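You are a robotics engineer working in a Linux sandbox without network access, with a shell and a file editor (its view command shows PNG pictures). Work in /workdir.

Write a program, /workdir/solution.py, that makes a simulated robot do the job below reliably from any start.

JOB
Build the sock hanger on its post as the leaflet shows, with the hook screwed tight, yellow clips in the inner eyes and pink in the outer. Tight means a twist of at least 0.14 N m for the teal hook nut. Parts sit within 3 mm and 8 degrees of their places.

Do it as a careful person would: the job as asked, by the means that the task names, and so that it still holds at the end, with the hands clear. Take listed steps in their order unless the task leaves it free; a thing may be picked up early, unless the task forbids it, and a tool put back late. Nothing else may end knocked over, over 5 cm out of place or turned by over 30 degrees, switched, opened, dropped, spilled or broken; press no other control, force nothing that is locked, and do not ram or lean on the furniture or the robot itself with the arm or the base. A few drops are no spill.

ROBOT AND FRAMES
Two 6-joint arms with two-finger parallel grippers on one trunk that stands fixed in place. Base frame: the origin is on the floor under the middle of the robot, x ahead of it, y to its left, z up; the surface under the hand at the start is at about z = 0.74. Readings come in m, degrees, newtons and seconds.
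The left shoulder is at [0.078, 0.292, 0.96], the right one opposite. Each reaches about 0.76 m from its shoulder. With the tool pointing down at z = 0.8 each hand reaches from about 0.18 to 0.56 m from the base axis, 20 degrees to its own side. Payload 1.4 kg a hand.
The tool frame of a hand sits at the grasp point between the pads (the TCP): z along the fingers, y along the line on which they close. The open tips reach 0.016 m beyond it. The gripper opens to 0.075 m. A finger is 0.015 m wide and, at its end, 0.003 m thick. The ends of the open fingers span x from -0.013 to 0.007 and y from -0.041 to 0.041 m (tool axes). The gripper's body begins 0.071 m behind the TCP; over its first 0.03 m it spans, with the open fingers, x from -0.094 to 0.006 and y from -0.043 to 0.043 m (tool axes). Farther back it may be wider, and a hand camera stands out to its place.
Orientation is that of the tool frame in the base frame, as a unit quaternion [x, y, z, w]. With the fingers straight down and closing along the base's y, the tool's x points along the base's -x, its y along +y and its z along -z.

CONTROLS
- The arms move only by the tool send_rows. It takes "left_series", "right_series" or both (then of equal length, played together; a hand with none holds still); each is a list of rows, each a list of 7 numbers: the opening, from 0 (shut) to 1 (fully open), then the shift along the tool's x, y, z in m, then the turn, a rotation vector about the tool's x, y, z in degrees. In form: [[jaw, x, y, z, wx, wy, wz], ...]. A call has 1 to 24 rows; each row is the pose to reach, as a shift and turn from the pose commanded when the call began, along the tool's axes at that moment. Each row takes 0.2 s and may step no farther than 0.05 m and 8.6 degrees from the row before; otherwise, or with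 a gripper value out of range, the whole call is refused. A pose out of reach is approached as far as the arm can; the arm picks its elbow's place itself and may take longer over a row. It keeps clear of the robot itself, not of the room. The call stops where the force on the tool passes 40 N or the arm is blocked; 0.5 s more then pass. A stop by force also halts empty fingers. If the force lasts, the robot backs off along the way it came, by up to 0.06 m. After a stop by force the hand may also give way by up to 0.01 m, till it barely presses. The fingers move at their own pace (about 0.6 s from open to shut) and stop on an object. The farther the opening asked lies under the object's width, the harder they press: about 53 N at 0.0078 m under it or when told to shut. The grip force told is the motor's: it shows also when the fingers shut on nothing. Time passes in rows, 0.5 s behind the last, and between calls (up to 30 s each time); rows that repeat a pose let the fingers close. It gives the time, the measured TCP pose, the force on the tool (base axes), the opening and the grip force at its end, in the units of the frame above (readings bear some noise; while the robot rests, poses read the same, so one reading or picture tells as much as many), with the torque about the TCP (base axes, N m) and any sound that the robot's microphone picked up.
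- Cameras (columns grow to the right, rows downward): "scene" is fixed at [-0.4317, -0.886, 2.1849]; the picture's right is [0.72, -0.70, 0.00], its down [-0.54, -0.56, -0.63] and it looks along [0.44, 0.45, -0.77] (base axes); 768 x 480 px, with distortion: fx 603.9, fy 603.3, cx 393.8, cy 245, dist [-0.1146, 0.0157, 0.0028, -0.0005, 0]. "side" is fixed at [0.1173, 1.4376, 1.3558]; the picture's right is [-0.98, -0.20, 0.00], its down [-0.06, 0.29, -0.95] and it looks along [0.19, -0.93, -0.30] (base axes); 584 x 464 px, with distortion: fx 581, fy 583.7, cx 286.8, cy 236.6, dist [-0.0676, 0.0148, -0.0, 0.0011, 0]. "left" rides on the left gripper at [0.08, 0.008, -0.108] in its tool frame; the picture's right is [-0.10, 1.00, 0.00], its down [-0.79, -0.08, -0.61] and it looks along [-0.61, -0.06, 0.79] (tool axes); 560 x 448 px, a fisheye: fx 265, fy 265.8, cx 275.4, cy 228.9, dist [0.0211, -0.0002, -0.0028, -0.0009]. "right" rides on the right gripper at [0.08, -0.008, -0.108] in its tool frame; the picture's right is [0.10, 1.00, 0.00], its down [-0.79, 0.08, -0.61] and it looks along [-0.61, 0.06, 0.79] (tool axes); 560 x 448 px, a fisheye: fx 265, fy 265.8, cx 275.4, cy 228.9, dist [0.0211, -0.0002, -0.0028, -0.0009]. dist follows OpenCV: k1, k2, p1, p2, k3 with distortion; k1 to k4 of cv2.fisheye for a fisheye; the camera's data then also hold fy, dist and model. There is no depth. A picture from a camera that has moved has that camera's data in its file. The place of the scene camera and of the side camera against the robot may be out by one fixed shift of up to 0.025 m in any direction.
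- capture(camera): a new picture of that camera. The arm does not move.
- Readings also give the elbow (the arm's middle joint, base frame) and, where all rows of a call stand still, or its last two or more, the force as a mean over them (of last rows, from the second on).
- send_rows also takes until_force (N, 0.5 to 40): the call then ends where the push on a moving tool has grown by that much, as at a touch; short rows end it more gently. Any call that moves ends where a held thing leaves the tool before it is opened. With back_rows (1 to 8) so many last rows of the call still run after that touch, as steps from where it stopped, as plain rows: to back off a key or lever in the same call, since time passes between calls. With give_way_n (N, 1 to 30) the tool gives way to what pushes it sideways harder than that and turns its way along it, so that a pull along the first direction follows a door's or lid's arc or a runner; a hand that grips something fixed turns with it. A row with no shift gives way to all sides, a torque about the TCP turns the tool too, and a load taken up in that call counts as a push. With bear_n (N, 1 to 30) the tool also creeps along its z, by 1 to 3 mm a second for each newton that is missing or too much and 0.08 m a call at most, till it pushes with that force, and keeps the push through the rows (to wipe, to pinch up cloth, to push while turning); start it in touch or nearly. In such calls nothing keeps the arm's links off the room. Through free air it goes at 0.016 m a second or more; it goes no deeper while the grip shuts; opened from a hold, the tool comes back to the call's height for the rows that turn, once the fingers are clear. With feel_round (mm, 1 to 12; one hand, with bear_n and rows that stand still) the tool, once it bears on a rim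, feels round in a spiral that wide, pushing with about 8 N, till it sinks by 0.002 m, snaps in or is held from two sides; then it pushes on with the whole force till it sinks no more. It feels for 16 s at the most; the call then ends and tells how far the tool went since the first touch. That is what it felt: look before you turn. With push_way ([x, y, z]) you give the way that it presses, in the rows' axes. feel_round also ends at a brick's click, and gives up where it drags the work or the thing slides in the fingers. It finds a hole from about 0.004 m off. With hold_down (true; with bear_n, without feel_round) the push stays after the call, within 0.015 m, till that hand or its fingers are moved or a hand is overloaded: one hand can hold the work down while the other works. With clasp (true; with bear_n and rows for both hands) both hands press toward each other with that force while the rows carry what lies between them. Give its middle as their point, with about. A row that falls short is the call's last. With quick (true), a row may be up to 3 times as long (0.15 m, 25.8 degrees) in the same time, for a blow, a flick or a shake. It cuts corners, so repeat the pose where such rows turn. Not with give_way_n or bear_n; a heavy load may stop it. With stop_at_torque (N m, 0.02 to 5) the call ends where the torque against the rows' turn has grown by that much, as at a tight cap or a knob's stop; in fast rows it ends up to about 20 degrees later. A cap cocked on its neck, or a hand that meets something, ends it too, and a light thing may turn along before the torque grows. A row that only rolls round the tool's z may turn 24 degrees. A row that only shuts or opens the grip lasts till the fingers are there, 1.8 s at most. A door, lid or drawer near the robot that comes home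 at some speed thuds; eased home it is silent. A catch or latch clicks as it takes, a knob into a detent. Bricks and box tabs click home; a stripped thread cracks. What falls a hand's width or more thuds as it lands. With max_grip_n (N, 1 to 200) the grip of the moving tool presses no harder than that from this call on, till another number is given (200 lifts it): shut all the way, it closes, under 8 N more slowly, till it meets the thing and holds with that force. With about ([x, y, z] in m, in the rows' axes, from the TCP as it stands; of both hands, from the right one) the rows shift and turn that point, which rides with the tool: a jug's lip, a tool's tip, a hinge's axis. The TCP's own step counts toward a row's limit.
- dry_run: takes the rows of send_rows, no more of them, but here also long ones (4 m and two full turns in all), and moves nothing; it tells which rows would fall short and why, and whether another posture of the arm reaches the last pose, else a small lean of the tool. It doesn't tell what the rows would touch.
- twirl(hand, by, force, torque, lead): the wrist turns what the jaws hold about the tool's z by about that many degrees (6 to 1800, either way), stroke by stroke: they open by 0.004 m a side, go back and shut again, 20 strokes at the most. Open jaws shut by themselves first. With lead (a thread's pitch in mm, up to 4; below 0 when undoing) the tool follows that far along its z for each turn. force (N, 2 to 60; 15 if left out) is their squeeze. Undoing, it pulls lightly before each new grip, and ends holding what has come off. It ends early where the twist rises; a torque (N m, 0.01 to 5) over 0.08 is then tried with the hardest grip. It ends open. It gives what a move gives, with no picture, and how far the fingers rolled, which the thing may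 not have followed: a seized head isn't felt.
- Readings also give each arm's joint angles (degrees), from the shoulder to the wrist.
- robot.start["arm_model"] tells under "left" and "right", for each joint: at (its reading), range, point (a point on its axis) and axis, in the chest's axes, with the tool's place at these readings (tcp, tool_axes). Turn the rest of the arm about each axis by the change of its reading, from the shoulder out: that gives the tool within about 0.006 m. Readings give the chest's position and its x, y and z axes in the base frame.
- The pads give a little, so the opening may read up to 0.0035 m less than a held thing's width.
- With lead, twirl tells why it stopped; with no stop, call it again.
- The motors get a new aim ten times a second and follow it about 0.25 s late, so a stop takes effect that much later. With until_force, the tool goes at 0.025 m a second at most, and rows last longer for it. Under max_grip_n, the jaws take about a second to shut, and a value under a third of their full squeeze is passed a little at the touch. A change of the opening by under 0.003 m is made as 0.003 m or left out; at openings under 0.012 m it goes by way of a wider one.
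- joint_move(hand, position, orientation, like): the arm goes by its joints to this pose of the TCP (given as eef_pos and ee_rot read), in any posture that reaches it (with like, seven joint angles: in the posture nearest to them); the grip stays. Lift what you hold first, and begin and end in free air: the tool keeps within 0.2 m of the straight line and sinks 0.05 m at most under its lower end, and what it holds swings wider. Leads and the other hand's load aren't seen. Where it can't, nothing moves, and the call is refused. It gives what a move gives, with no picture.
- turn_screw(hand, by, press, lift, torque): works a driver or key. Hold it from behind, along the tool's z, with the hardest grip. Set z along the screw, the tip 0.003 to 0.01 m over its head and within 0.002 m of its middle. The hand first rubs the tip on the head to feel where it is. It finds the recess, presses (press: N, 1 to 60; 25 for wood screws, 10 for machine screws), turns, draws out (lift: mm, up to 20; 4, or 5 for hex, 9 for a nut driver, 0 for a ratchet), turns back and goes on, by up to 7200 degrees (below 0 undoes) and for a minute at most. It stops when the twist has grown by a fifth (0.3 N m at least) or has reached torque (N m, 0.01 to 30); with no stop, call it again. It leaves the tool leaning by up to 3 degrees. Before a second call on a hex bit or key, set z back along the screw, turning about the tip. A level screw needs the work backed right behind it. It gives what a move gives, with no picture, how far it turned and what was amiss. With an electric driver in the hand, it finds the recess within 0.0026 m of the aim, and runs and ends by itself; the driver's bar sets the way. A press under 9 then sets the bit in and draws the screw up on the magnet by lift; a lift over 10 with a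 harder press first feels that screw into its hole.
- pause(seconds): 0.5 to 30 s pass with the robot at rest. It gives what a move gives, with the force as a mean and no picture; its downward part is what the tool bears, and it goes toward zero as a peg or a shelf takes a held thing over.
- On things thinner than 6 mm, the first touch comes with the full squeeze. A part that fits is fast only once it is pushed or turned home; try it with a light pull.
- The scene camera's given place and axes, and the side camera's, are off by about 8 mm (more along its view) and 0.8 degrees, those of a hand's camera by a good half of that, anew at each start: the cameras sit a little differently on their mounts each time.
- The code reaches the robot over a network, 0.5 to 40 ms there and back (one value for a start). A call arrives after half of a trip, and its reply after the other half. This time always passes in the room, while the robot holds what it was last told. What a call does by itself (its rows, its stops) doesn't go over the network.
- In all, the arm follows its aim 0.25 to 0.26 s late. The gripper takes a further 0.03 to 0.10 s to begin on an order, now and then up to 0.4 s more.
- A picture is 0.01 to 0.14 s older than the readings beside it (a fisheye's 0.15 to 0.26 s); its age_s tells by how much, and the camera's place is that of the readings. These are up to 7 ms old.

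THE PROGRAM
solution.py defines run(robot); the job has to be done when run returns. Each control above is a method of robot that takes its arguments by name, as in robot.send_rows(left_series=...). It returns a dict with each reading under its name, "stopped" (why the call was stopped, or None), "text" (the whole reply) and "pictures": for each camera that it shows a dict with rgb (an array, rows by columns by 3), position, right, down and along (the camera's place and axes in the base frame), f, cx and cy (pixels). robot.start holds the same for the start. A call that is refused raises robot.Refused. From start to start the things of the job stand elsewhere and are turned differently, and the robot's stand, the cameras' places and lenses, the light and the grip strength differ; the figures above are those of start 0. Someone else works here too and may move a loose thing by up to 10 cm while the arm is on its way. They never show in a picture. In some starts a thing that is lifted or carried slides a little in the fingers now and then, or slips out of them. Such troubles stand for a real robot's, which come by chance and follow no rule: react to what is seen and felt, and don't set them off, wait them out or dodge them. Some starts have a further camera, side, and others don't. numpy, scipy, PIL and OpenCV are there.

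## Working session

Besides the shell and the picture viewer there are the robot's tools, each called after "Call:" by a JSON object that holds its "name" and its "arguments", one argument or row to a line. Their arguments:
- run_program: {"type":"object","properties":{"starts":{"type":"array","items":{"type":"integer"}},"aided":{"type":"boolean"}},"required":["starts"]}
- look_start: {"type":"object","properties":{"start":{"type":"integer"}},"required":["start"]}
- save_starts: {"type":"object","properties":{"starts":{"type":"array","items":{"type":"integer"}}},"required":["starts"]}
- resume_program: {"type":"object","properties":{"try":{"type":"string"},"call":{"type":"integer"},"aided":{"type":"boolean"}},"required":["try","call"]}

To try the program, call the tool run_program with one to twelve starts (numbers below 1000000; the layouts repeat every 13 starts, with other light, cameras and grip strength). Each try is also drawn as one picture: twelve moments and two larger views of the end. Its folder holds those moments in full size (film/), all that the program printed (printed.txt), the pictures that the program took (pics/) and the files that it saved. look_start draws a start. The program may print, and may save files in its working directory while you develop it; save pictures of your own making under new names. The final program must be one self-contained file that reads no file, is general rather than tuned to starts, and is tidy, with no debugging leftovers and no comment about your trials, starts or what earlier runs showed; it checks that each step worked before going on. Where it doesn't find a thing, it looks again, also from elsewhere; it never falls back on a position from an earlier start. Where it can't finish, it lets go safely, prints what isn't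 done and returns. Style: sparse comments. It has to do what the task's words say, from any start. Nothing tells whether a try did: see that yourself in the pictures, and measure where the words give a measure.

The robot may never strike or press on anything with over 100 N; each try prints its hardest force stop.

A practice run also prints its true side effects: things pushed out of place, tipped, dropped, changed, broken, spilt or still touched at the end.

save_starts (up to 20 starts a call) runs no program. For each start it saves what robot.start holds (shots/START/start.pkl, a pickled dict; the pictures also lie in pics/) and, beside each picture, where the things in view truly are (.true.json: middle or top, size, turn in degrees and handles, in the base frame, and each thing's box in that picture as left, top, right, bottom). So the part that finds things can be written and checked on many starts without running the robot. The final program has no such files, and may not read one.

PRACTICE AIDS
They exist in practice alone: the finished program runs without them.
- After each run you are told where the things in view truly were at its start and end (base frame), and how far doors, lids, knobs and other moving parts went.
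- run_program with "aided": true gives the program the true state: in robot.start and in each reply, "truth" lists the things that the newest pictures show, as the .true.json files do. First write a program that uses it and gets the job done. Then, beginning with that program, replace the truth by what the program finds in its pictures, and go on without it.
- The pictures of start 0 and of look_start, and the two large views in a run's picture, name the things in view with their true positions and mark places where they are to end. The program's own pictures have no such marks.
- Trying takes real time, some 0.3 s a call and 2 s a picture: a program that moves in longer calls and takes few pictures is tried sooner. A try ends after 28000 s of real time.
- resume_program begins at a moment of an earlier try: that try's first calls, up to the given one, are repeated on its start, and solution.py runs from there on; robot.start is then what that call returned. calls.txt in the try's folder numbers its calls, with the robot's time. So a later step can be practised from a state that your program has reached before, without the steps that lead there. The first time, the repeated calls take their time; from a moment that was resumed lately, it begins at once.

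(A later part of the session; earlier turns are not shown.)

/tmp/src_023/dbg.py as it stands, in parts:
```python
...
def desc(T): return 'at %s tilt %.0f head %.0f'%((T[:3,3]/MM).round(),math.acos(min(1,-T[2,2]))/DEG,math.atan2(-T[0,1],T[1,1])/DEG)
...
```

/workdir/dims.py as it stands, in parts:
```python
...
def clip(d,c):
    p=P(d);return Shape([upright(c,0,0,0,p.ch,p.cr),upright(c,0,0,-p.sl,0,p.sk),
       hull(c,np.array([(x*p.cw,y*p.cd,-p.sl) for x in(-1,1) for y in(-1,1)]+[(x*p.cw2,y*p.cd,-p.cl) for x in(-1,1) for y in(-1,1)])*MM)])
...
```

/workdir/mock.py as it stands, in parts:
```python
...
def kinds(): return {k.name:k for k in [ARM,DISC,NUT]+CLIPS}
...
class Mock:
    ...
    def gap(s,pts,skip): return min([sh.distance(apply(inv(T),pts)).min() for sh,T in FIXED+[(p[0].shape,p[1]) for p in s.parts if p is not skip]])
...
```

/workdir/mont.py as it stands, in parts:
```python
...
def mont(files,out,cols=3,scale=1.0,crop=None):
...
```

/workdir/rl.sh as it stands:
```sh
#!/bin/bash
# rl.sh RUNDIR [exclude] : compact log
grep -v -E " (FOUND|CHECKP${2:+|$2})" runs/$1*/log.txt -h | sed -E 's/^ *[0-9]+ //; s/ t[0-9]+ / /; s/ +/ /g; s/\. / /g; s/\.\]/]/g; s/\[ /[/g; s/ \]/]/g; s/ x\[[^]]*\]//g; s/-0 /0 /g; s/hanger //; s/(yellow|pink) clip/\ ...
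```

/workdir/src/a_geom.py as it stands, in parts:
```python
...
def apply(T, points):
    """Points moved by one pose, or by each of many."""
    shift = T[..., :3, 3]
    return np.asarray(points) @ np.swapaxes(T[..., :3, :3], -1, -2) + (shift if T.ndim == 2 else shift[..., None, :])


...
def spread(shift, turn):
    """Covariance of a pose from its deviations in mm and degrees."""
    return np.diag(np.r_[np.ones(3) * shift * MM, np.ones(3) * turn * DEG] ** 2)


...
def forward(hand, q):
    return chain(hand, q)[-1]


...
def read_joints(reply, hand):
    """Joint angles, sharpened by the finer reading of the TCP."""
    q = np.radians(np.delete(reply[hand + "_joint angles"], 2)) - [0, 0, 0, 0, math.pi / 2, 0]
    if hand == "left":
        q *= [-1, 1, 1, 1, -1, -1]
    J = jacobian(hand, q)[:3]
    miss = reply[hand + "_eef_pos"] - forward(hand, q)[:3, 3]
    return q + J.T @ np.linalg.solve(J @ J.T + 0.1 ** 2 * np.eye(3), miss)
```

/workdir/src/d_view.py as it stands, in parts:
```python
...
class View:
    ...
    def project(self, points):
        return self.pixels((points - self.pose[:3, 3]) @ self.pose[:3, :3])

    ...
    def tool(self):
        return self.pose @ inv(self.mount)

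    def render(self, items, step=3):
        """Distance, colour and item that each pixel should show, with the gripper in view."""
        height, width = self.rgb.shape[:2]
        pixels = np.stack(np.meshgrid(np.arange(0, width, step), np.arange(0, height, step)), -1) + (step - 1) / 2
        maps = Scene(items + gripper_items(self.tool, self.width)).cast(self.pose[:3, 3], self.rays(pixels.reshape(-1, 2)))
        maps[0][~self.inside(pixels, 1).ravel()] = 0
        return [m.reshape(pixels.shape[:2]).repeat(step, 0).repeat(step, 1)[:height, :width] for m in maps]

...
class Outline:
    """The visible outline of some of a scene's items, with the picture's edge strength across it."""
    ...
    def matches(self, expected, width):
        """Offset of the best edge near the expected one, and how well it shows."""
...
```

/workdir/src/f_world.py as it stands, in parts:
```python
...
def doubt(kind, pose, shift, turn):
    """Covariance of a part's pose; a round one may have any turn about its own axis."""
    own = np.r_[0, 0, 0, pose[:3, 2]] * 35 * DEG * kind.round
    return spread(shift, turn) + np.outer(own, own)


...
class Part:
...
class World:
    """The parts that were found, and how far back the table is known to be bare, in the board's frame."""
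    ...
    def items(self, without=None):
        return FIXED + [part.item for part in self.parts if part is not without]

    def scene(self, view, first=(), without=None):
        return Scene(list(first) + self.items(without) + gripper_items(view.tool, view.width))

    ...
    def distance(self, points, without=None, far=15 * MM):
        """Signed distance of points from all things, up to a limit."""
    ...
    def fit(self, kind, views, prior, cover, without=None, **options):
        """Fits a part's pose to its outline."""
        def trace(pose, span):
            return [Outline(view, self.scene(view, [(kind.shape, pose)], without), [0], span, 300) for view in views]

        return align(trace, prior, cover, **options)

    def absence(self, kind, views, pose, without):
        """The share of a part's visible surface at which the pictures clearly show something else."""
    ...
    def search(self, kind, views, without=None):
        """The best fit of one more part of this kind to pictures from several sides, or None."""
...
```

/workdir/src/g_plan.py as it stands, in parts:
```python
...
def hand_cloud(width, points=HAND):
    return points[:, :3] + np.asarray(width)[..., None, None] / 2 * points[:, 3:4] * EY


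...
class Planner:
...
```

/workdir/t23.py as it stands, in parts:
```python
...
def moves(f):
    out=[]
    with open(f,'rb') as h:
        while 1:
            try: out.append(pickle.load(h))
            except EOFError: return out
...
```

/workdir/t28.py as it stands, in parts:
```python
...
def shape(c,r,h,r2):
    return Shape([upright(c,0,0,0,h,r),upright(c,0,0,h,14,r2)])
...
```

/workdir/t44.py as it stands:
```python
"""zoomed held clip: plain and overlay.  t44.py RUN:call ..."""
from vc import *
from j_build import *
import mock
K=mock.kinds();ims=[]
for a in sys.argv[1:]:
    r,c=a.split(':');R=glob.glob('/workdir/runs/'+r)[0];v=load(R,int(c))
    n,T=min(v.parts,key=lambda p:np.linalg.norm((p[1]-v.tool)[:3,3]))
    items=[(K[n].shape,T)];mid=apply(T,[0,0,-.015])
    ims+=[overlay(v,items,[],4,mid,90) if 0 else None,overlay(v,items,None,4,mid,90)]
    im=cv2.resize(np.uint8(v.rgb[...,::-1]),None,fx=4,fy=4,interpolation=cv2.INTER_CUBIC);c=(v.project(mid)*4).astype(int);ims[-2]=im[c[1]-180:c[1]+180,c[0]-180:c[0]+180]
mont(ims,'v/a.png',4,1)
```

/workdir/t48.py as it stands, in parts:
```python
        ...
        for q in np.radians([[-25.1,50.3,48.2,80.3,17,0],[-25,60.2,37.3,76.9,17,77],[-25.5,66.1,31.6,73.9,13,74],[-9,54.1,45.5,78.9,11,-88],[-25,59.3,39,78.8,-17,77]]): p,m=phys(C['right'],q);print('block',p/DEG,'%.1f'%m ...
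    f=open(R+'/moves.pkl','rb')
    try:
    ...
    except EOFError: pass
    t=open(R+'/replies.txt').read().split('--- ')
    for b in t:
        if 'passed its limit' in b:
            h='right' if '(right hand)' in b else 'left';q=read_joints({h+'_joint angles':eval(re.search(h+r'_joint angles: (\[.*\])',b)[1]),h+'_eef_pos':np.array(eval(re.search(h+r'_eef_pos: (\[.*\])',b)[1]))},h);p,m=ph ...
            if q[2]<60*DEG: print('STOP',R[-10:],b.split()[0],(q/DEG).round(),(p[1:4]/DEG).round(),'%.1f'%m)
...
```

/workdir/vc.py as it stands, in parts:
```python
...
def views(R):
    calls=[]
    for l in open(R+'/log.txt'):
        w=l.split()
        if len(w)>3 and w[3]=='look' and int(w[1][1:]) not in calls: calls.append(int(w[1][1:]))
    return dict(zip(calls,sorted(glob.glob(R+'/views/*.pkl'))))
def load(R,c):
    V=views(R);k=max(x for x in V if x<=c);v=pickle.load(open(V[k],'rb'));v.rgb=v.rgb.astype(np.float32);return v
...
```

```bash
cd /workdir; ./rl.sh 026_start132 "TRUTH|twist" | sed -n '/STEP/,$p' | cut -c1-125 | head -150
```

```text
c42 STEP yellow [-66.1 -87.9 759.4] z[0.89 0.45 0.1] right at [-96 -103 768] tilt 46 head 27 c21.0 [-125 65.8 759.2] z[0 0.99
c48 look r 0.57 119 span 16 [-1.2 1.3 0.2 0.4 0.5 -0.1]
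c48 look r 0.59 125 span 30 [1.6 1.5 1.9 0.3 0.8 0.5]
c48 cf yellow 0.83 40 abs 0.00 [-0.5 0.4 -2.5 -10.2 -2.4 -1.6]
c50 look r 0.75 138 span 9 [-0.4 -0.1 -0.6 -0.2 -0.2 -0]
c50 cf yellow 0.71 35 abs 0.01 [-0.1 -0.1 -1.7 -5.5 -2 -0.3]
c52 grip 9.9 of 11.0 miss [1.2 -0.2 0.1]
c55 look r 0.71 173 span 9 [1 0.1 0.1 -0.1 -0.1 0.1]
c55 cf yellow 0.67 20 abs 0.00 [0.3 -0.2 -0.1 -2.2 -1.6 0.3]
c55 cf yellow 0.62 10 abs 0.01 [1.9 0.9 -0.5 -1.4 -1.6 1.4]
c60 look r 0.80 113 span 9 [-1.6 0.7 -0.1 -0.1 0 0.1]
c60 cf yellow 0.55 16 abs 0.01 [0.2 -0.1 0 0.1 -17 -2.1]
c60 cf yellow 0.68 21 abs 0.00 [0 2.4 0.3 -2.9 -3.9 1]
c63 look r 0.81 85 span 9 [-0.5 0.4 0.1 0.1 0 -0.1]
c63 cf yellow 0.73 24 abs 0.00 [-0.1 0.2 -0.2 0.2 -5.7 0.5]
c63 cf yellow 0.65 15 abs 0.01 [-0.2 0.4 0.4 -3.2 -7.1 1.3]
c63 seat [-1.1 0.2 2 0 -0.6 1.6] [-2.1 -0.7 5.6]
c66 look r 0.83 134 span 9 [-0.4 0.4 -0.4 0 0.1 0.1]
c66 cf yellow 0.64 34 abs 0.01 [-0.7 0.3 -0.9 -3.7 -1.2 0.9]
c66 STEP yellow [-125.4 62.8 759.5] z[-0.02 1 0.04] right at [-126 78 768] tilt 28 head 91 c9.1 [-95 -205 817] z[0 0 1]
c72 look r 0.85 169 span 9 [-0.5 0.9 -1.1 0.2 0.2 -0]
c72 cf yellow 0.11 10 abs 0.15 [-3 2.2 -0.3 0.5 -7.1 0]
c72 MISHAP the yellow is not where it was
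c75 look r 0.80 296 span 9 [0.9 -0.3 -0.1 -0.1 0.1 0.1]
c77 look r 0.84 281 span 9 [-0.9 0.6 0.5 -0.1 -0.1 0.2]
c77 cf yellow 0.48 79 abs 0.05 [-0.6 2.5 -1.8 1 -2 0.5]
c79 look r 0.78 348 span 9 [1.3 -0.5 -0.3 0.1 0 0]
c81 look r 0.88 307 span 9 [-0.5 0.4 0.1 -0.1 0.1 0.1]
c83 look r 0.74 290 span 9 [0.6 -1.2 0.1 0.2 0 0]
c83 STEP yellow [-125.8 76.2 759.8] z[0.02 0.99 0.1] right at [-126 91 769] tilt 24 head 89 c12.2 [-95 -205 817] z[0 0 1]
c86 look r 0.85 156 span 9 [-0.3 0.9 -0.1 0 0.1 0.1]
c86 cf yellow 0.59 48 abs 0.03 [0 0 0.2 0.8 18.4 2.6]
c88 look r 0.85 140 span 9 [0.1 0.3 -0.6 0 0 0]
c88 cf yellow 0.55 51 abs 0.03 [-0.2 -0.2 0.4 -0.2 -7.3 -0.5]
c88 MISHAP the yellow is not where it was
c92 look r 0.79 186 span 9 [0.3 -2 -0.3 -0.1 0 -0]
c95 look r 0.84 246 span 9 [-0.9 0.5 0.1 -0.1 0 -0]
c95 cf yellow 0.80 116 abs 0.01 [0 0.1 -0.2 -0.2 -13 -1]
c95 STEP yellow [-125.8 76.3 759.8] z[0 0.99 0.11] right at [-126 91 769] tilt 24 head 90 c15.0 [-95 -205 817] z[0 0 1]
c99 look r 0.86 160 span 9 [0 0.8 -0.4 0.1 0 -0]
c99 cf yellow 0.57 45 abs 0.03 [-0.1 -0.1 0.2 0.5 14.6 1.7]
c101 look r 0.87 140 span 9 [-0.3 0.3 -0.5 0 0.1 0.1]
c101 cf yellow 0.51 46 abs 0.03 [-0.1 -0.1 0.2 -0.2 -2.8 -0.2]
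c101 MISHAP the yellow is not where it was
c105 look r 0.83 325 span 9 [1.1 -0.6 0 0 0 0]
c107 look r 0.82 245 span 9 [-0.9 0.2 0.1 -0.1 0 0]
c107 cf yellow 0.80 134 abs 0.00 [0.2 0 0 0 -6.1 -0.8]
c107 STEP yellow [-125.7 76.1 760.1] z[0 0.99 0.11] right at [-126 86 771] tilt 4 head 90 c15.7 [-125 -129.2 759.2] z[0 0.99 
c111 look r 0.79 139 span 9 [-0.5 0.8 -0.1 0 0 0]
c111 cf yellow 0.84 69 abs 0.00 [-0.1 -0.1 -0.4 0.2 -18.8 -1.9]
c113 look r 0.79 121 span 9 [0 0.1 -0.4 -0.1 0 -0]
c113 cf yellow 0.81 65 abs 0.00 [0 0.3 -0.6 0.8 1.2 0.2]
c115 look r 0.82 89 span 9 [-0.9 -0.2 -0.3 0 0.2 -0]
c115 cf yellow 0.83 65 abs 0.00 [0 0.2 -0.3 1.1 -0.1 0]
c117 look r 0.76 103 span 9 [0.9 0.7 -0.2 0 -0.1 0.1]
c117 cf yellow 0.83 68 abs 0.00 [-0.1 0.1 -0.2 0.7 -2.4 -0.4]
c119 grip 20.1 of 21.2 miss [0.7 0.1 -0.3]
c121 look r 0.79 137 span 9 [0.4 -0.3 -0.2 0 -0.1 -0.1]
c121 cf yellow 0.80 56 abs 0.00 [0 0.2 -0.2 1.7 -0.2 0]
c125 look r 0.79 114 span 9 [-0.9 1.6 -1.2 0 0.1 0.1]
c125 cf yellow 0.80 57 abs 0.01 [0 0.2 0 1.1 1.1 0.2]
c128 look r 0.80 97 span 9 [-0.1 -0.4 -0.1 0 0 -0.1]
c128 cf yellow 0.76 53 abs 0.01 [0 0.1 0 0.8 1.6 0.2]
c128 cf yellow 0.81 57 abs 0.01 [0.1 0 0.2 2.8 0.6 -0.1]
c128 seat [-0.9 0.1 -0.2 -0.2 0.1 -0.1] [-0.6 -0.6 3.6]
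c131 look r 0.78 112 span 9 [-0.5 0.8 -0.7 0 0.1 0.1]
c131 cf yellow 0.83 68 abs 0.00 [-1.2 0.1 -0.2 0.3 -1 -0]
c131 STEP yellow [-126.2 -129.2 759.3] z[0 1 0.09] right at [-126 -114 768] tilt 25 head 90 c8.9 [-95 -205 817] z[0 0 1]
c134 look r 0.82 155 span 9 [0.3 1 -0.9 0.1 0.1 0]
c134 cf yellow 0.49 38 abs 0.04 [0 -0.1 0.2 0.4 46.1 4.5]
c134 MISHAP the yellow is not where it was
c138 look r 0.88 203 span 9 [-0.2 0.2 -0.5 0 0.1 -0]
c140 look r 0.81 202 span 9 [0.9 -2.1 -0.2 0 -0.1 -0]
c140 cf yellow 0.74 118 abs 0.00 [0.1 -0.3 -0.1 0.7 1.8 0.1]
c140 STEP yellow [-126.1 -129.6 759.2] z[0 1 0.09] right at [-126 -115 770] tilt 35 head -90 c9.6 [-95 -205 817] z[0 0 1]
c145 look r 0.71 98 span 9 [-0.9 -1.7 0 0 0 0]
c145 cf yellow 1.00 45 abs 0.00 [-0.2 -0.2 0.8 0.8 -11.3 -0.7]
c147 look r 0.74 84 span 9 [-0.1 -0.1 -0.2 0.1 0 0]
c147 cf yellow 0.82 45 abs 0.00 [-0.2 0.2 0 0.9 12.9 0.9]
c149 grip 20.1 of 21.2 miss [0.5 0.1 -0.5]
c151 look r 0.67 103 span 9 [0.1 -1.6 -0.1 0.1 0 -0]
c151 cf yellow 0.62 16 abs 0.00 [0.1 0.8 -0.4 -0.8 10.5 1.6]
c151 cf yellow 0.40 14 abs 0.00 [0 -0.4 -0.2 -5.6 -8.9 -1.4]
c156 look r 0.74 180 span 9 [-0.4 0.6 -0.8 0.1 0.1 0]
c156 cf yellow 0.87 27 abs 0.00 [0 -0.8 0.7 -0.1 1.5 24.3]
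c158 look r 0.75 182 span 9 [-0.1 0.3 -0.4 0 0 0]
c158 cf yellow 0.82 28 abs 0.00 [0.1 -0.6 1.1 0.1 0.6 12.8]
c158 line 60 [0.4 1.6 -0.8] [0.4 -0.3]
c160 look r 0.76 194 span 9 [-0.1 0 -0.4 0 0 -0]
c160 cf yellow 0.76 28 abs 0.02 [0.1 -0.6 0.9 0.4 0.5 -8]
c160 cf yellow 0.66 29 abs 0.09 [-0.1 -0.6 -2.3 13 4.8 -8.6]
c160 line 46 [-0.7 0.7 -0.9] [0.2 0.4]
c162 look r 0.78 211 span 9 [-0.1 -0.5 -0.6 0 0 -0.1]
c162 cf yellow 0.85 17 abs 0.01 [0.4 -0.6 1 0.3 -0.4 4.8]
c162 line 10 [0.2 0.4 0.3] [0.1 -0.9]
c164 look r 0.79 212 span 9 [0.1 0.1 0.2 0 -0.1 -0]
c164 cf yellow 0.76 16 abs 0.02 [0.2 -0.4 1.3 0.9 0.1 3.7]
c164 cf yellow 0.73 16 abs 0.02 [0.5 -0.3 1.8 1.2 -1.4 -21.4]
c164 seat [0.8 0.4 1.3 0.4 0 0] [-2 -0.6 0.4]
c167 look r 0.78 224 span 9 [-0.7 0.2 -1 0 0.2 0.1]
c167 cf yellow 1.00 30 abs 0.19 [0.6 0.9 2.9 0.5 -0.4 -21.8]
c167 MISHAP the yellow is not where it was
c171 look r 0.82 214 span 9 [-0.3 1.3 -0.5 0.1 0.1 0]
c173 look r 0.81 189 span 9 [0.3 -0.5 0 0 0 0.1]
c173 cf yellow 0.77 51 abs 0.00 [1 0.1 -0.6 0.4 -0.3 4.5]
c173 STEP yellow [5.4 -349.6 760] z[0.72 0.69 0.1] right at [-30 -383 768] tilt 4 head -136 c23.5 [-125 -20.8 759.2] z[0 -0.9
c178 look r 0.79 67 span 9 [-1.7 -1 -0.1 0 -0.1 0]
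c178 cf yellow 0.92 22 abs 0.00 [0.2 0.3 -0.2 0.6 -0.7 0.5]
c180 look r 0.74 54 span 9 [0.3 0.1 -0.1 0.1 -0.1 0.1]
c180 cf yellow 0.94 17 abs 0.00 [0 -0.1 0 -0.5 -0.6 0.1]
c182 look r 0.51 38 span 9 [0.3 0.4 0.2 0 -0.1 0]
c182 cf yellow 0.94 15 abs 0.00 [-0.1 -0.2 0 -1.2 -1.2 -0.2]
c184 look r 0.72 51 span 9 [-0.6 -0.3 -0.7 -0.1 -0.3 0]
c184 cf yellow 0.88 15 abs 0.02 [0.1 0.2 -0.4 0.8 0.3 0.4]
c186 grip 0.0 of 10.0 miss [-0.4 1.9 -11.3]
c186 MISHAP the yellow was not caught
c187 ENOUGH
```

```bash
cd /workdir; python3 t44.py 026_start132:72 026_start132:86 026_start132:134 026_start132:167; python3 vc.py 026_start132 1.25 f 86 184; cp v/a.png v/b.png; python3 t44.py 026_start132:72 026_start132:86 026_start132:134 026_start132:167
```

```text
(no output)
```

View /workdir/v/a.png

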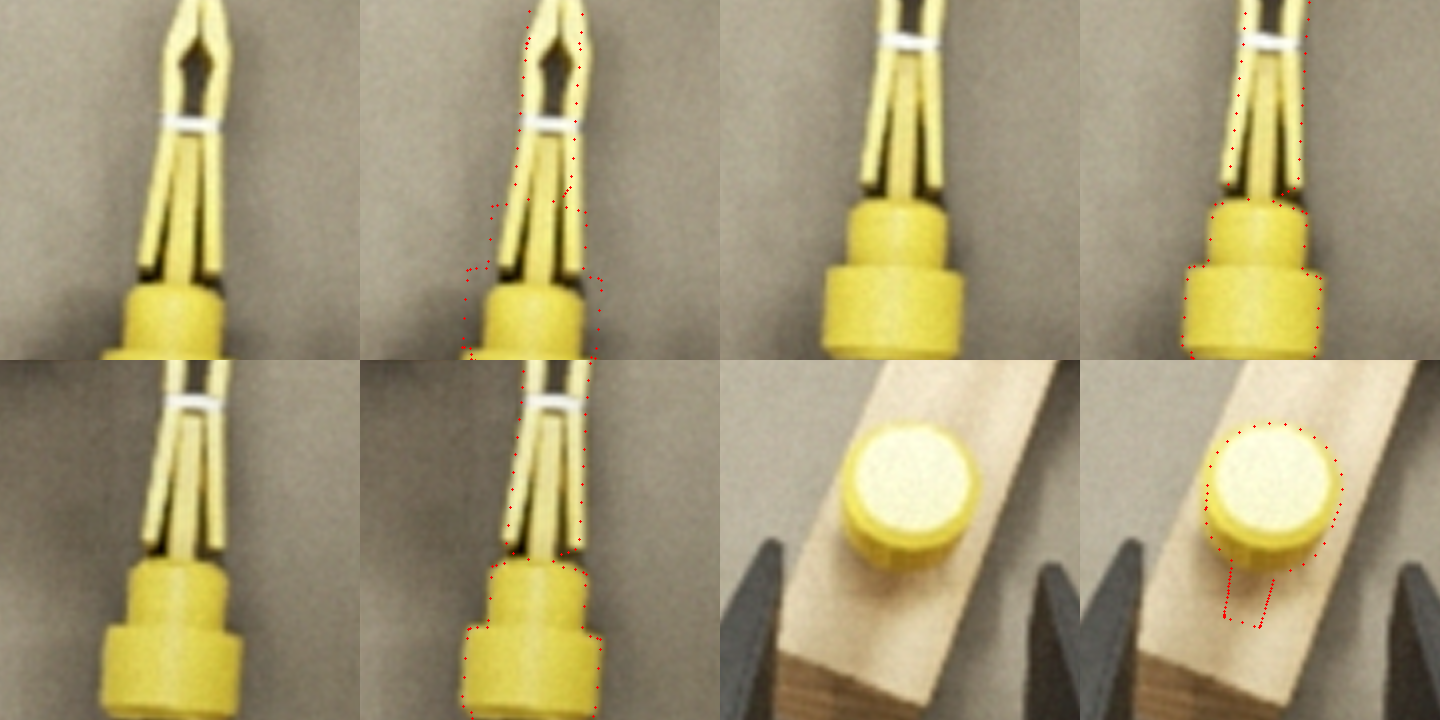

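View /workdir/v/b.png

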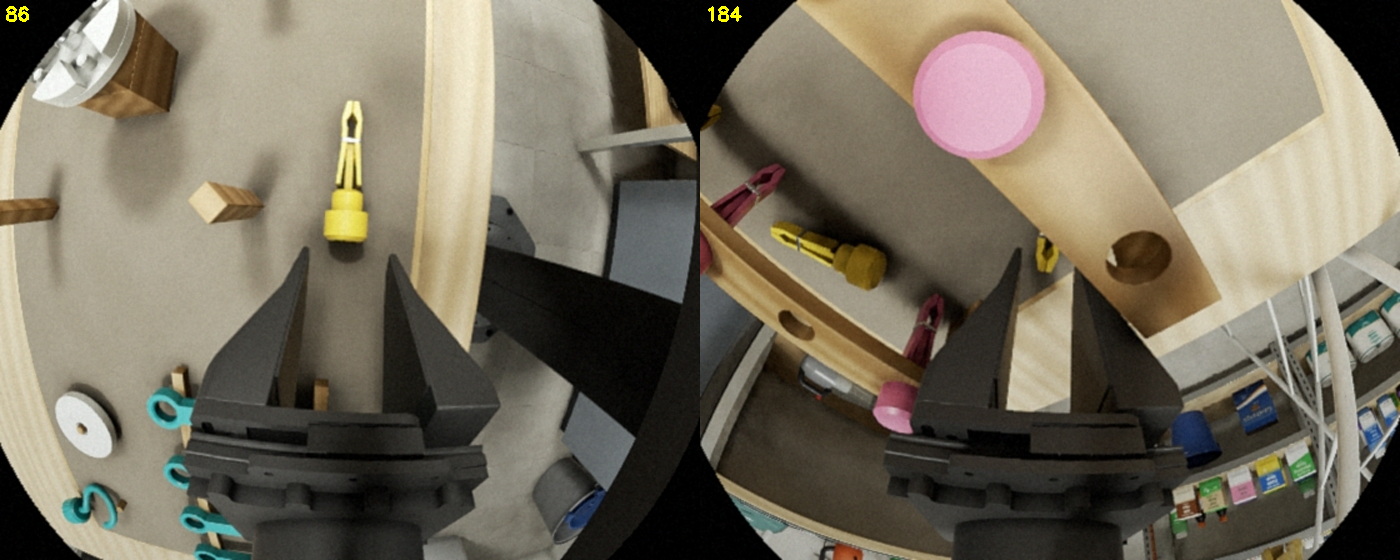

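```bash
cd /workdir; cat > t52.py <<'E'
"""fit nearest part & show hits: t52.py RUN:call[:kind] ..."""
from vc import *
from j_build import *
import mock
K=mock.kinds();ims=[]
def world(v):
    W=World();W.parts=[Part(K[n],T,spread(1,1)) for n,T in v.parts];return W
def hits(W,v,kind,pose,p,scale=5,size=72):
    o=Outline(v,W.scene(v,[(kind.shape,pose)],p),[0],3,300);off,tr=o.matches(np.zeros(len(o.pixels)),1)
    im=cv2.resize(np.uint8(v.rgb[...,::-1]),None,fx=scale,fy=scale,interpolation=cv2.INTER_CUBIC)
    for px,n,d,t in zip(o.pixels,o.normal,off,tr):
        c=(0,160,0) if t>0 and abs(d)<1.2 else (0,0,255) if t>0 else (255,0,0)
        cv2.circle(im,tuple(int(round(x)) for x in (px+.5)*scale-.5),1,c,-1)
        if t>0: cv2.line(im,tuple(int(round(x)) for x in (px+.5)*scale-.5),tuple(int(round(x)) for x in (px+n*d+.5)*scale-.5),c,1)
    c=(v.project(apply(pose,(kind.shape.low+kind.shape.high)/2))*scale).astype(int);s=size*scale//2;im=np.pad(im,((s,s),(s,s),(0,0)));c=np.clip(c,0,[im.shape[1]-2*s,im.shape[0]-2*s])
    return im[c[1]:c[1]+2*s,c[0]:c[0]+2*s]
if __name__=='__main__':
  for a in sys.argv[1:]:
    r,c,*k=a.split(':');R=glob.glob('/workdir/runs/'+r)[0];v=load(R,int(c));W=world(v)
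    p=min([p for p in W.parts if not k or k[0] in p.kind.name],key=lambda p:np.linalg.norm((p.pose-v.tool)[:3,3]))
    f=W.fit(p.kind,[v],p.pose,doubt(p.kind,p.pose,1.2,1.2),p,spans=(12,6,3));print(a,p.kind.name,'%.2f'%f.share,f.count,gap(f.pose,p.pose)/U,'abs %.2f'%W.absence(p.kind,[v],f.pose,p))
    ims.append(hits(W,v,p.kind,f.pose,p,3,155))
  mont(ims,'v/a.png',3,1)
E
python3 t52.py 026_start132:86 026_start132:134 026_start132:101 026_start132:60 026_start132:63 026_start132:66
```

```text
026_start132:86 yellow clip 0.59 48 [ 0.02  0.03  0.26  0.74 18.42  2.75] abs 0.03
026_start132:134 yellow clip 0.43 33 [ 0.07 -0.11  0.26  0.25 39.4   4.13] abs 0.04
026_start132:101 yellow clip 0.51 46 [-0.12 -0.06  0.26 -0.12 -0.94 -0.09] abs 0.03
026_start132:60 yellow clip 0.53 17 [ -0.26   0.06  -0.02  -0.28 -19.56  -3.17] abs 0.02
026_start132:63 yellow clip 0.45 9 [ 0.74  0.1  -0.13 -0.11 -3.58  1.03] abs 0.00
026_start132:66 yellow clip 0.69 40 [ 0.05  1.29  2.05 -0.4  -2.12 -0.08] abs 0.01
```

View /workdir/v/a.png

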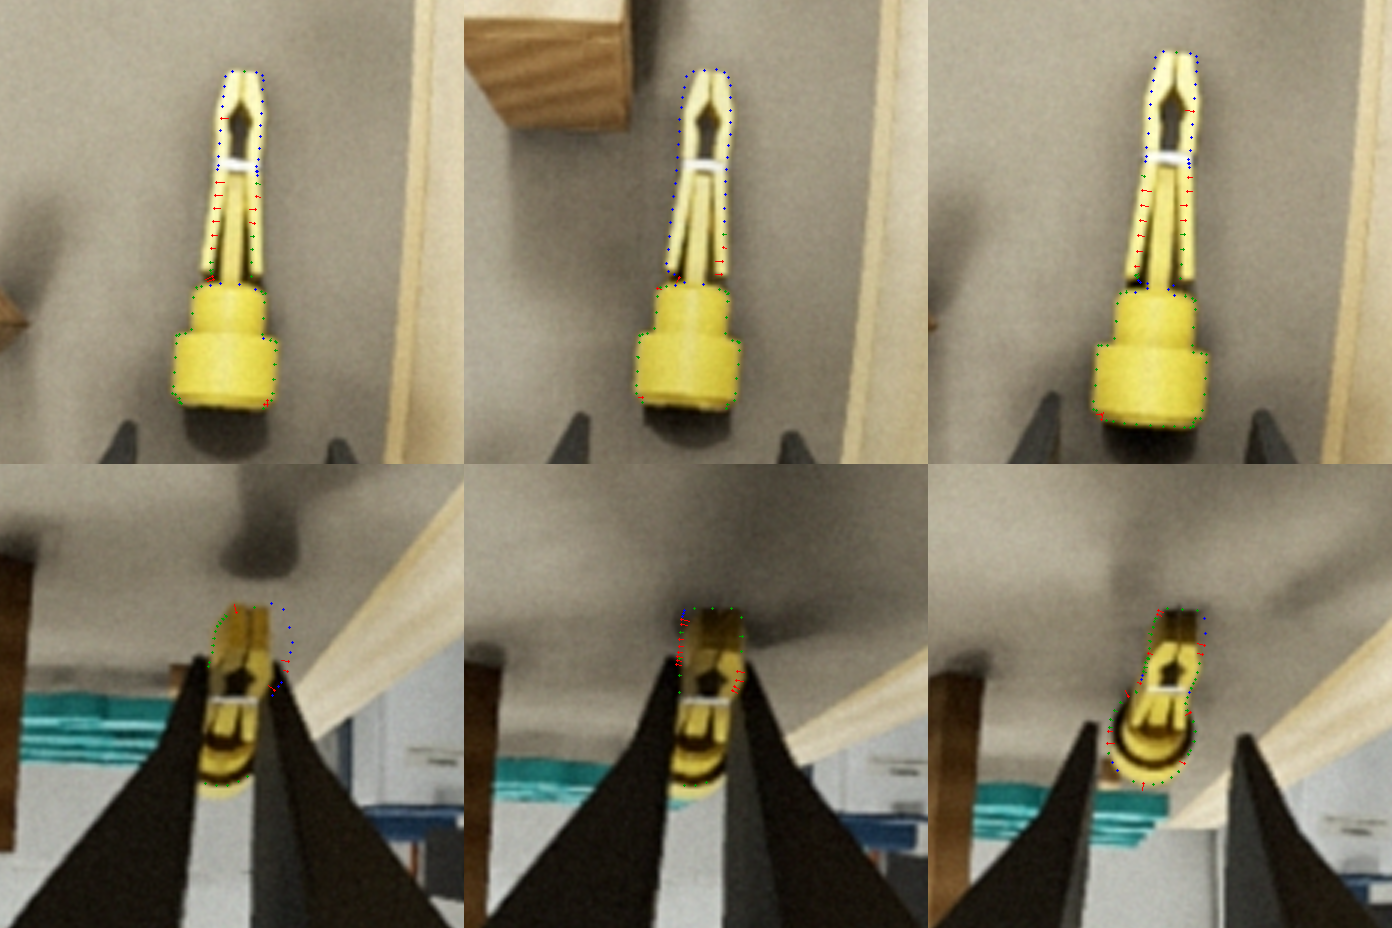

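```bash
cd /workdir; python3 - <<'E'
from t52 import *
for R,cs in (('026_start132',(86,134,145,167,184)),('026_start135',(500,530,560,600)),('026_start138',(50,60,80,100))):
  R='runs/'+R
  for col,name in ((YELLOW,'Y'),(PINK,'P'),(WOOD,'W'),(GREY,'G'),(TEAL,'T')):
    P=[]
    for c in cs:
        v=load(R,c);W=world(v);m=cv2.erode(np.uint8(v.render(W.items(),1)[1]==col),np.ones((3,3)));P.append(v.rgb[m>0])
    P=np.concatenate(P);L=P.max(1)
    print(R[-3:],name,[np.median(P[(L>a)&(L<=b)],0).astype(int).tolist() for a,b in ((60,110),(110,160),(160,200),(200,225),(225,240),(240,248),(248,255)) if ((L>a)&(L<=b)).sum()>30])
v=load('runs/026_start132',86);p=v.project(apply(world(v).of(CLIPS[0])[0].pose,[0,0,0]));print(v.rgb[90:112:3,268:296:2].astype(int).reshape(8,-1,3)[3].tolist())
E
```

```text
132 Y [[88, 66, 14], [129, 107, 30], [180, 160, 61], [216, 201, 84], [233, 222, 120], [244, 236, 157], [252, 249, 201]]
132 P [[89, 43, 44], [125, 70, 74], [181, 95, 109], [221, 165, 187], [229, 184, 203], [245, 184, 207], [255, 221, 232]]
132 W [[86, 63, 32], [139, 111, 69], [188, 171, 136], [215, 204, 174], [232, 222, 193], [244, 234, 205], [251, 242, 215]]
132 G [[98, 90, 74], [140, 130, 109], [176, 168, 148], [209, 192, 154]]
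132 T []
135 Y [[99, 86, 18], [133, 111, 26], [171, 153, 58], [211, 199, 114]]
135 P [[140, 64, 84], [174, 95, 121], [222, 174, 199], [226, 177, 202]]
135 W [[92, 75, 48], [126, 118, 108], [192, 180, 159], [211, 200, 178], [231, 219, 194], [245, 230, 204], [254, 244, 220]]
135 G [[97, 91, 84], [138, 132, 123], [171, 164, 154], [85, 208, 215]]
135 T [[25, 91, 94], [42, 133, 139], [68, 173, 181], [74, 203, 212], [138, 222, 229], [165, 238, 244], [175, 243, 249]]
138 Y [[83, 59, 11], [144, 105, 21], [174, 137, 33], [217, 188, 68], [234, 210, 83], [245, 227, 95], [255, 241, 141]]
138 P [[88, 38, 44], [134, 60, 73], [177, 95, 116], [209, 137, 160], [236, 164, 188], [245, 173, 198], [250, 180, 205]]
138 W [[89, 61, 30], [128, 92, 52], [192, 166, 124], [217, 199, 160], [232, 215, 178], [243, 228, 193], [250, 236, 205]]
138 G [[97, 85, 69], [139, 125, 104], [166, 151, 127]]
138 T [[21, 85, 79], [51, 129, 124], [93, 189, 184], [94, 202, 198]]
[[156, 146, 125], [146, 137, 115], [161, 150, 108], [244, 236, 178], [240, 235, 183], [91, 81, 50], [68, 62, 49], [69, 61, 46], [109, 97, 50], [239, 235, 166], [244, 240, 177], [142, 132, 97], [138, 130, 106], [141, 134, 114]]
```

```bash
cd /workdir; ./rl.sh 026_start136 "TRUTH|twist" | sed -n '/STEP/,$p' | grep -v -E "look r (0.[89]|1.0)" | cut -c1-125 | head -120
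```

```text
c34 STEP pink [-138.2 -348.5 759.9] z[-0.96 0.26 0.11] right at [-154 -344 770] tilt 44 head -15 c11.1 [-95 -367 817] z[0 0 1
c38 cf pink 1.00 36 abs 0.00 [0 -0.6 0.2 4.7 0.2 -0.6]
c40 look r 0.75 116 span 9 [0 0.1 0.8 0 -0.2 0.1]
c40 cf pink 0.97 33 abs 0.00 [1 -0.2 -0.4 8.4 -2.1 -1.2]
c42 grip 19.9 of 21.2 miss [0.2 0.3 -0.3]
c45 look r 0.67 136 span 9 [1.2 0.5 2 -0.1 0.3 0.1]
c45 cf pink 0.70 14 abs 0.00 [-0.5 -0.4 0.3 -0.6 0.1 -0.5]
c45 cf pink 0.65 13 abs 0.00 [-1.4 0.9 -0.5 -3.5 6.8 4]
c50 cf pink 0.94 17 abs 0.00 [0.5 0.1 0.4 0.8 -1.8 7.8]
c52 cf pink 0.90 19 abs 0.00 [0.5 0 0.3 0.6 -1.7 -2.8]
c52 line 60 [-1 1.1 -1.4] [0.2 -0]
c54 cf pink 0.89 17 abs 0.00 [0.6 0 0.3 0.2 -1.8 -10.2]
c54 line 46 [0.4 1.5 0.9] [0.2 -0.2]
c56 cf pink 0.71 10 abs 0.00 [0.6 -0.1 0.4 -0.4 -1.5 -3.2]
c56 cf pink 0.79 15 abs 0.00 [-0.1 -0.3 1.2 0 1 5.8]
c56 line 10 [-0.9 -1 -1] [-0.3 0.2]
c59 cf pink 0.80 12 abs 0.00 [0.6 0.1 0 1.3 -1.9 24.3]
c59 line 10 [-0.9 0.8 -0.2] [1.4 0.1]
c62 cf pink 0.78 14 abs 0.00 [0.6 -0.1 0.2 -0.2 -1.6 -5.2]
c62 cf pink 0.89 16 abs 0.00 [-0.5 -0.3 0.9 -1.4 2.6 -1]
c62 line 10 [-0.4 1 0.2] [-1 -0.2]
c64 cf pink 0.71 10 abs 0.00 [-0.6 0.1 0.3 -0.5 2 7.1]
c64 cf pink 0.71 12 abs 0.00 [-0.8 0 0.3 -1.2 4.2 -1.8]
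c64 seat [-0.5 -0.5 1.3 -0.9 3.1 0] [-0.8 2.6 1.1]
c67 cf pink 1.00 26 abs 0.00 [0.9 -0.5 0.7 0.6 -2.6 9]
c67 STEP yellow [-48.1 -308.3 759.8] z[0.87 0.48 0.11] right at [-46 -309 768] tilt 23 head 50 c6.5 None
c74 cf yellow 1.00 18 abs 0.00 [0 -0.2 -0.1 4.2 2.6 0.5]
c76 cf yellow 1.00 21 abs 0.03 [-0.1 -0.2 -0.1 19.6 10.8 2.4]
c78 MISHAP the hand was held up
c87 cf yellow 0.82 118 abs 0.00 [0.2 0.4 -0.3 2.9 1.6 -1]
c87 STEP yellow [-48 -308.3 759.3] z[0.88 0.46 0.09] right at [-44 -304 770] tilt 32 head 32 c7.7 None
c92 MISHAP the hand was stopped: None
c100 cf yellow 0.81 127 abs 0.00 [0.1 0.2 0.4 -17.3 -10 -1.4]
c100 STEP yellow [-47.9 -308.1 759.7] z[0.87 0.47 0.11] right at [-44 -302 770] tilt 17 head -130 c7.6 None
c105 cf yellow 1.00 43 abs 0.00 [-0.1 -0.3 -0.4 4.1 1.9 0.3]
c107 MISHAP the hand was held up
c113 cf yellow 0.92 118 abs 0.00 [-0.2 0.4 1.1 -1.2 -0.8 0.3]
c113 STEP yellow [-48.2 -307.9 760.5] z[0.87 0.47 0.11] right at [-45 -308 768] tilt 10 head -142 c7.2 None
c116 cf yellow 1.00 70 abs 0.00 [0.4 0 -0.3 -2.8 -2.3 -0.6]
c118 cf yellow 1.00 65 abs 0.00 [-0.4 -0.2 -0.9 -0.3 -0.1 0.2]
c120 MISHAP the hand was held up
c129 cf yellow 0.83 125 abs 0.00 [-0.1 -0.2 -0.3 -8.1 -3.6 -0.6]
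c129 STEP yellow [-47.9 -308.1 759.6] z[0.87 0.48 0.11] right at [-54 -310 769] tilt 15 head 31 c7.7 None
c133 cf yellow 1.00 30 abs 0.00 [0 -0.2 -0.3 2.5 1.5 -0.2]
c135 MISHAP the hand was held up
c143 cf yellow 0.89 108 abs 0.00 [0.1 -0.1 0.8 12.8 7.5 0.9]
c143 STEP yellow [-48 -308.4 760.2] z[0.88 0.46 0.09] right at [-43 -302 769] tilt 16 head 45 c9.9 None
c146 cf yellow 1.00 34 abs 0.00 [-0.2 0 -0.3 -3.4 -2.1 0.1]
c148 cf yellow 1.00 29 abs 0.00 [-0.2 0 -0.1 -0.3 -0.5 0.2]
c149 STOPPED stopped in row 4 (right hand): the force on the tool passed its limit at 40 N (the readings are from after the s
c150 MISHAP the hand was held up
c151 ENOUGH
```

```bash
cd /workdir; ./rl.sh 026_start138 "look|TRUTH" | sed -n '/STEP hook/,$p' | cut -c1-125 | head -150
```

```text
c402 STEP hook nut [5.8 433.8 754.1] z[-0.95 -0.26 0.16] right at [-67 414 771] tilt 51 head 17 c6.2 [0 0 841.4] z[0 0 1]
c406 cf hook nut 0.27 12 abs 0.09 [0.8 -3.3 -0.1 0.2 0.1 0.7]
c406 MISHAP the hook nut is not where it was
c414 cf hook nut 0.21 40 abs 0.11 [-1.4 -2.2 -1.1 1 1.1 3.7]
c421 STEP hook nut [4.3 428.3 756.1] z[-0.99 -0.03 -0.12] left at [-72 428 760] tilt 7 head 92 c12.7 [0 0 841.4] z[0 0 1]
c424 cf hook nut 0.96 106 abs 0.00 [0.4 0.2 -1.2 -6.7 0.3 -1.1]
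c426 cf hook nut 0.98 100 abs 0.00 [0.1 0.2 -0.8 -0.7 0.4 0]
c428 grip 8.1 of 8.0 miss [-0.2 0.4 -0.2]
c430 cf hook nut 0.38 35 abs 0.12 [-0.9 4.3 -1.5 -0.1 0.4 0.8]
c430 cf hook nut 0.96 86 abs 0.00 [-1.6 12.8 1.4 3.4 -2.3 9.2]
c430 SLID [-12.6 1.1 -3 3.4 -4.2 -8.5]
c435 cf hook nut 0.93 62 abs 0.00 [0.6 0.5 0.5 0.1 -0.2 1.1]
c437 cf hook nut 0.95 75 abs 0.00 [0.6 0.5 0.5 0 0 1.3]
c437 line 5.6 [-0.3 0.5 -1.8] [0.1 0.8]
c439 cf hook nut 0.89 67 abs 0.00 [0.7 0.5 0.6 -0.2 0 1.4]
c439 seat [0.3 -0.6 2.6 -0.6 -0.5 -0.2] [-3.8 2.4 1.6]
c441 MISHAP the hand was held up
c442 BOARD MOVED [1 -1 56] 0.0
c443 BOARD MOVED [-3 2 -8] 0.0
c444 BOARD MOVED [1 -1 -31] 0.0
c453 cf hook nut 0.99 183 abs 0.00 [0.9 -8 -0.4 -3.6 0.2 0.5]
c453 STEP hook nut [0.8 -0.2 857.3] z[0.09 0 1] right at [6 0 931] tilt 15 head 2 c5.2 [0 0 841.4] z[0 0 1]
c456 cf hook nut 1.00 68 abs 0.00 [-0.2 0.1 -0.7 -0.1 0 -0.2]
c458 cf hook nut 1.00 71 abs 0.00 [0.5 -0.1 -0.6 -0.3 -0.1 0]
c460 grip 6.5 of 7.0 miss [0.8 0 1.8]
c461 BOARD MOVED [-2 -1 23] 0.0
c462 cf hook nut 1.00 61 abs 0.00 [-0.4 0.1 0.5 -0.2 0.3 -0.9]
c463 BOARD MOVED [-2 1 -17] 0.0
c464 cf hook nut 1.00 54 abs 0.00 [-0.3 -0.2 0.6 -0.4 0.1 -0.7]
c465 BOARD MOVED [0 -1 -5] 0.0
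c466 cf hook nut 1.00 54 abs 0.00 [-0.4 -0.2 0.6 -0.3 0 -0.6]
c466 line 5.6 [-4.4 -0.1 7.2] [0 0.2]
c467 BOARD MOVED [-4 0 6] 0.0
c468 BOARD MOVED [5 0 0] 0.0
c469 cf hook nut 1.00 50 abs 0.00 [-0.4 -0.3 0.7 -0.4 0.3 -1]
c470 BOARD MOVED [1 0 -6] 0.0
c471 cf hook nut 1.00 52 abs 0.00 [-0.5 -0.3 0.8 -0.5 0.3 -1]
c471 line 5.6 [-2.7 -0.5 7.8] [-0.1 0.1]
c472 BOARD MOVED [-4 0 -1] 0.0
c474 cf hook nut 1.00 52 abs 0.00 [-0.7 -0.4 0.9 -0.4 0.4 -1]
c475 BOARD MOVED [0 0 -5] 0.0
c476 cf hook nut 1.00 48 abs 0.00 [-2.5 -0.4 0.5 -0.5 1.8 -0.7]
c476 line 5.6 [7.8 0.5 8.8] [0.1 -0.5]
c477 BOARD MOVED [0 0 5] 0.0
c479 cf hook nut 0.98 52 abs 0.00 [-2.5 -0.4 0.7 -0.2 1.4 -0.7]
c480 BOARD MOVED [11 1 -1] 0.0
c482 cf hook nut 1.00 44 abs 0.00 [-2.8 -0.5 0.4 -0.2 1.7 -1.3]
c482 line 5.6 [20.8 0.3 12] [0.3 -3.7]
c485 cf hook nut 0.98 52 abs 0.00 [-2.7 -0.5 0.7 -0.3 1.6 -0.7]
c486 BOARD MOVED [3 0 -8] 0.0
c487 cf hook nut 0.98 55 abs 0.00 [-2.8 -0.6 0.8 -0.7 1.9 -0.8]
c487 line 5.6 [1.4 0.1 4.3] [-0.2 -0.1]
c488 BOARD MOVED [0 0 7] 0.0
c490 cf hook nut 1.00 48 abs 0.00 [-2.8 -0.6 0.6 -0.6 2 -0.9]
c490 line 5.6 [2.7 -0.2 10.5] [0.1 -1]
c491 BOARD MOVED [7 0 -3] 0.0
c491 MISHAP the hook nut did not go in
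c492 ENOUGH
```

```bash
cd /workdir; cat > t53.py <<'E'
"""where the racks lie in the tool frame at blocked and at free deep poses"""
from vc import *
from j_build import *
import re
def replies(R):
    out={}
    for b in open(R+'/replies.txt').read().split('--- ')[1:]:
        c=int(b.split()[0]);d={}
        try:
            for h in HANDS:
                if h+'_joint angles' in b:
                    d[h]=(read_joints({h+'_joint angles':eval(re.search(h+r'_joint angles: (\[.*\])',b)[1]),h+'_eef_pos':np.array(eval(re.search(h+r'_eef_pos: (\[.*\])',b)[1]))},h),float(re.search(h+r'_width: (\S+)',b)[1]),np.array(eval(re.search(h+r'_contact_force: (\[.*\])',b)[1])))
        except Exception as e: pass
        out[c]=(d,b)
    return out
def poses(R):
    """call -> tool pose in the board frame, width, force, lag"""
    V=views(R);rep=replies(R);f=open(R+'/moves.pkl','rb');out=[]
    try:
        while 1:
            c,h,start,path,before,aim,q,lead,way,free=pickle.load(f)
            if h!='right' or not [k for k in V if k<c]: continue
            k=max(k for k in V if k<c);v=pickle.load(open(V[k],'rb'))
            if v.mount[1,3]>0: continue
            j=max(j for j in rep if j<k and h in rep[j][0]);q0=rep[j][0][h][0]
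            G=v.tool@inv(forward(h,q0));T=G@forward(h,q)
            if np.linalg.norm((T-v.tool)[:3,3])<.05: out.append((c,T,rep[c][0][h][1],rep[c][0][h][2],apply(inv(G@forward(h,path[-1])),T[:3,3]),v.parts,free))
    except EOFError: pass
    return out
if __name__=='__main__':
  allp=[]
  for R in sorted(glob.glob('runs/02[236]*')):
    for c,T,w,F,lag,parts,free in poses(R):
        if T[1,3]<-.15 and T[2,3]<.8 and free:
            allp.append((R[5:],c,T,w,F,lag,parts))
            W=World();P=Planner(W,[]);pts=apply(T,hand_cloud(w));d=W.distance(pts,None,.03);i=d.argmin()
            if np.linalg.norm(lag)>.004: print(R[5:],c,desc(T),'w%.0f'%(w/MM),'F',F,'lag',(lag/MM).round(),'room %.1f at'%(d[i]/MM),(hand_cloud(w)[i]/MM).round())
  pickle.dump(allp,open('/tmp/allp.pkl','wb'));print(len(allp))
E
python3 t53.py
```

```text
Traceback (most recent call last):
  File "/workdir/t53.py", line 33, in <module>
    for c,T,w,F,lag,parts,free in poses(R):
                                  ~~~~~^^^
  File "/workdir/t53.py", line 27, in poses
    if np.linalg.norm((T-v.tool)[:3,3])<.05: out.append((c,T,rep[c][0][h][1],rep[c][0][h][2],apply(inv(G@forward(h,path[-1])),T[:3,3]),v.parts,free))
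                                                                                                                                       ^^^^^^^
AttributeError: 'View' object has no attribute 'parts'
```

```bash
cd /workdir; sed -i "s/,v.parts,free/,getattr(v,'parts',[]),free/" t53.py; python3 t53.py
```

```text
022_start0 750 at [ -35. -316.  785.] tilt 15 head -48 w27 F [-9.7  2.3 12.1] lag [ -0.   1. -15.] room 1.8 at [-43.  18. -24.]
022_start0 765 at [ -34. -310.  779.] tilt 14 head -69 w29 F [-8.3  6.2 11.7] lag [  2.  -1. -11.] room 4.9 at [  2. -36. -48.]
022_start0 778 at [ -30. -317.  782.] tilt 45 head -28 w35 F [-0.8  1.9  2.6] lag [-8.  1.  1.] room 2.1 at [  8. -28. -56.]
022_start0 780 at [ -24. -321.  777.] tilt 45 head -27 w34 F [-14.1   6.5  14.9] lag [-8.  1. -6.] room 2.0 at [  8. -36. -56.]
023_start3 48 at [ -38. -152.  795.] tilt 14 head 58 w20 F [ 0.2 -0.2 -2.9] lag [0. 1. 4.] room 15.3 at [  1. -24. -31.]
023_start3 201 at [ -55. -353.  784.] tilt 13 head 80 w28 F [ 4.8 -2.2  8.7] lag [  1.  -6. -17.] room 2.8 at [  7.  29. -29.]
023_start9 87 at [ -28. -241.  772.] tilt 32 head -49 w15 F [-9.8  4.2  9.4] lag [ 2. -0. -8.] room 5.5 at [-51.  11. -27.]
026_start132 181 at [ -27. -385.  780.] tilt 4 head -136 w24 F [ 3.2 -1.6  7.6] lag [  0.   2. -12.] room 3.1 at [  7.  27. -29.]
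026_start132 185 at [ -27. -385.  779.] tilt 4 head -135 w24 F [-3.9  4.2  3.5] lag [ -0.   2. -11.] room 2.8 at [  7.  27. -29.]
026_start135 75 at [  52. -302.  787.] tilt 22 head -5 w16 F [ 2.2 -1.3  0.4] lag [-4. -3. -2.] room 7.2 at [  7. -18. -36.]
026_start135 79 at [  48. -297.  773.] tilt 20 head -5 w16 F [-2.6  0.8 -0.8] lag [4. 3. 5.] room 2.3 at [  8. -27. -39.]
026_start135 100 at [  82. -199.  798.] tilt 15 head 67 w20 F [-0.9  0.  -1.3] lag [1. 3. 3.] room 14.1 at [  8.  30. -41.]
026_start136 75 at [ -44. -318.  790.] tilt 23 head 50 w38 F [ 0.3 -0.9  5.8] lag [-3. -5. -8.] room -0.0 at [  7.  34. -29.]
026_start136 77 at [ -40. -318.  783.] tilt 23 head 49 w37 F [-1.2 -1.1  9.5] lag [ -4.  -8. -16.] room 2.2 at [  8.  38. -41.]
026_start136 106 at [ -35. -303.  798.] tilt 19 head -131 w31 F [1.4 2.  7.9] lag [  2.  13. -11.] room 6.3 at [-43. -18. -24.]
026_start136 117 at [ -38. -310.  789.] tilt 8 head -142 w29 F [ 1.9 -0.4  4.6] lag [ 2.  2. -6.] room 2.8 at [-43. -17. -24.]
026_start136 119 at [ -37. -311.  786.] tilt 8 head -141 w29 F [ 5.7 -1.3 11.7] lag [  3.   5. -20.] room 2.8 at [-51. -18. -27.]
026_start136 134 at [ -51. -313.  796.] tilt 16 head 30 w35 F [-0.2  1.8  5.2] lag [ -6.  -9. -10.] room 0.2 at [  7.  32. -29.]
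026_start136 147 at [ -41. -305.  791.] tilt 18 head 46 w33 F [-0.1  2.1  5.1] lag [-3. -8. -5.] room 2.7 at [  8.  36. -41.]
026_start138 43 at [ -51. -225.  776.] tilt 21 head -106 w27 F [4.  1.3 5.8] lag [-1.  3. -8.] room 6.8 at [  2. -34. -48.]
026_start138 47 at [ -51. -228.  775.] tilt 22 head -107 w27 F [ 5.2 -0.2  7. ] lag [-0.  4. -8.] room 6.6 at [-45. -20. -32.]
026_start138 161 at [  70. -293.  785.] tilt 29 head -22 w32 F [-4.2  2.6  0.4] lag [-6. -0. -2.] room 3.9 at [  8. -35. -39.]
026_start138 163 at [  76. -299.  773.] tilt 29 head -23 w32 F [-4.6  2.2  0.7] lag [-7. -0. -3.] room 1.2 at [  8. -35. -56.]
026_start138 165 at [  72. -300.  777.] tilt 29 head -22 w32 F [ 5.8 -0.8  0.8] lag [-6.  1.  2.] room 4.4 at [  8. -35. -56.]
026_start138 167 at [  76. -298.  772.] tilt 29 head -23 w32 F [-5.6  2.2  1.5] lag [-7.  1. -3.] room 1.6 at [  8. -35. -56.]
63
```

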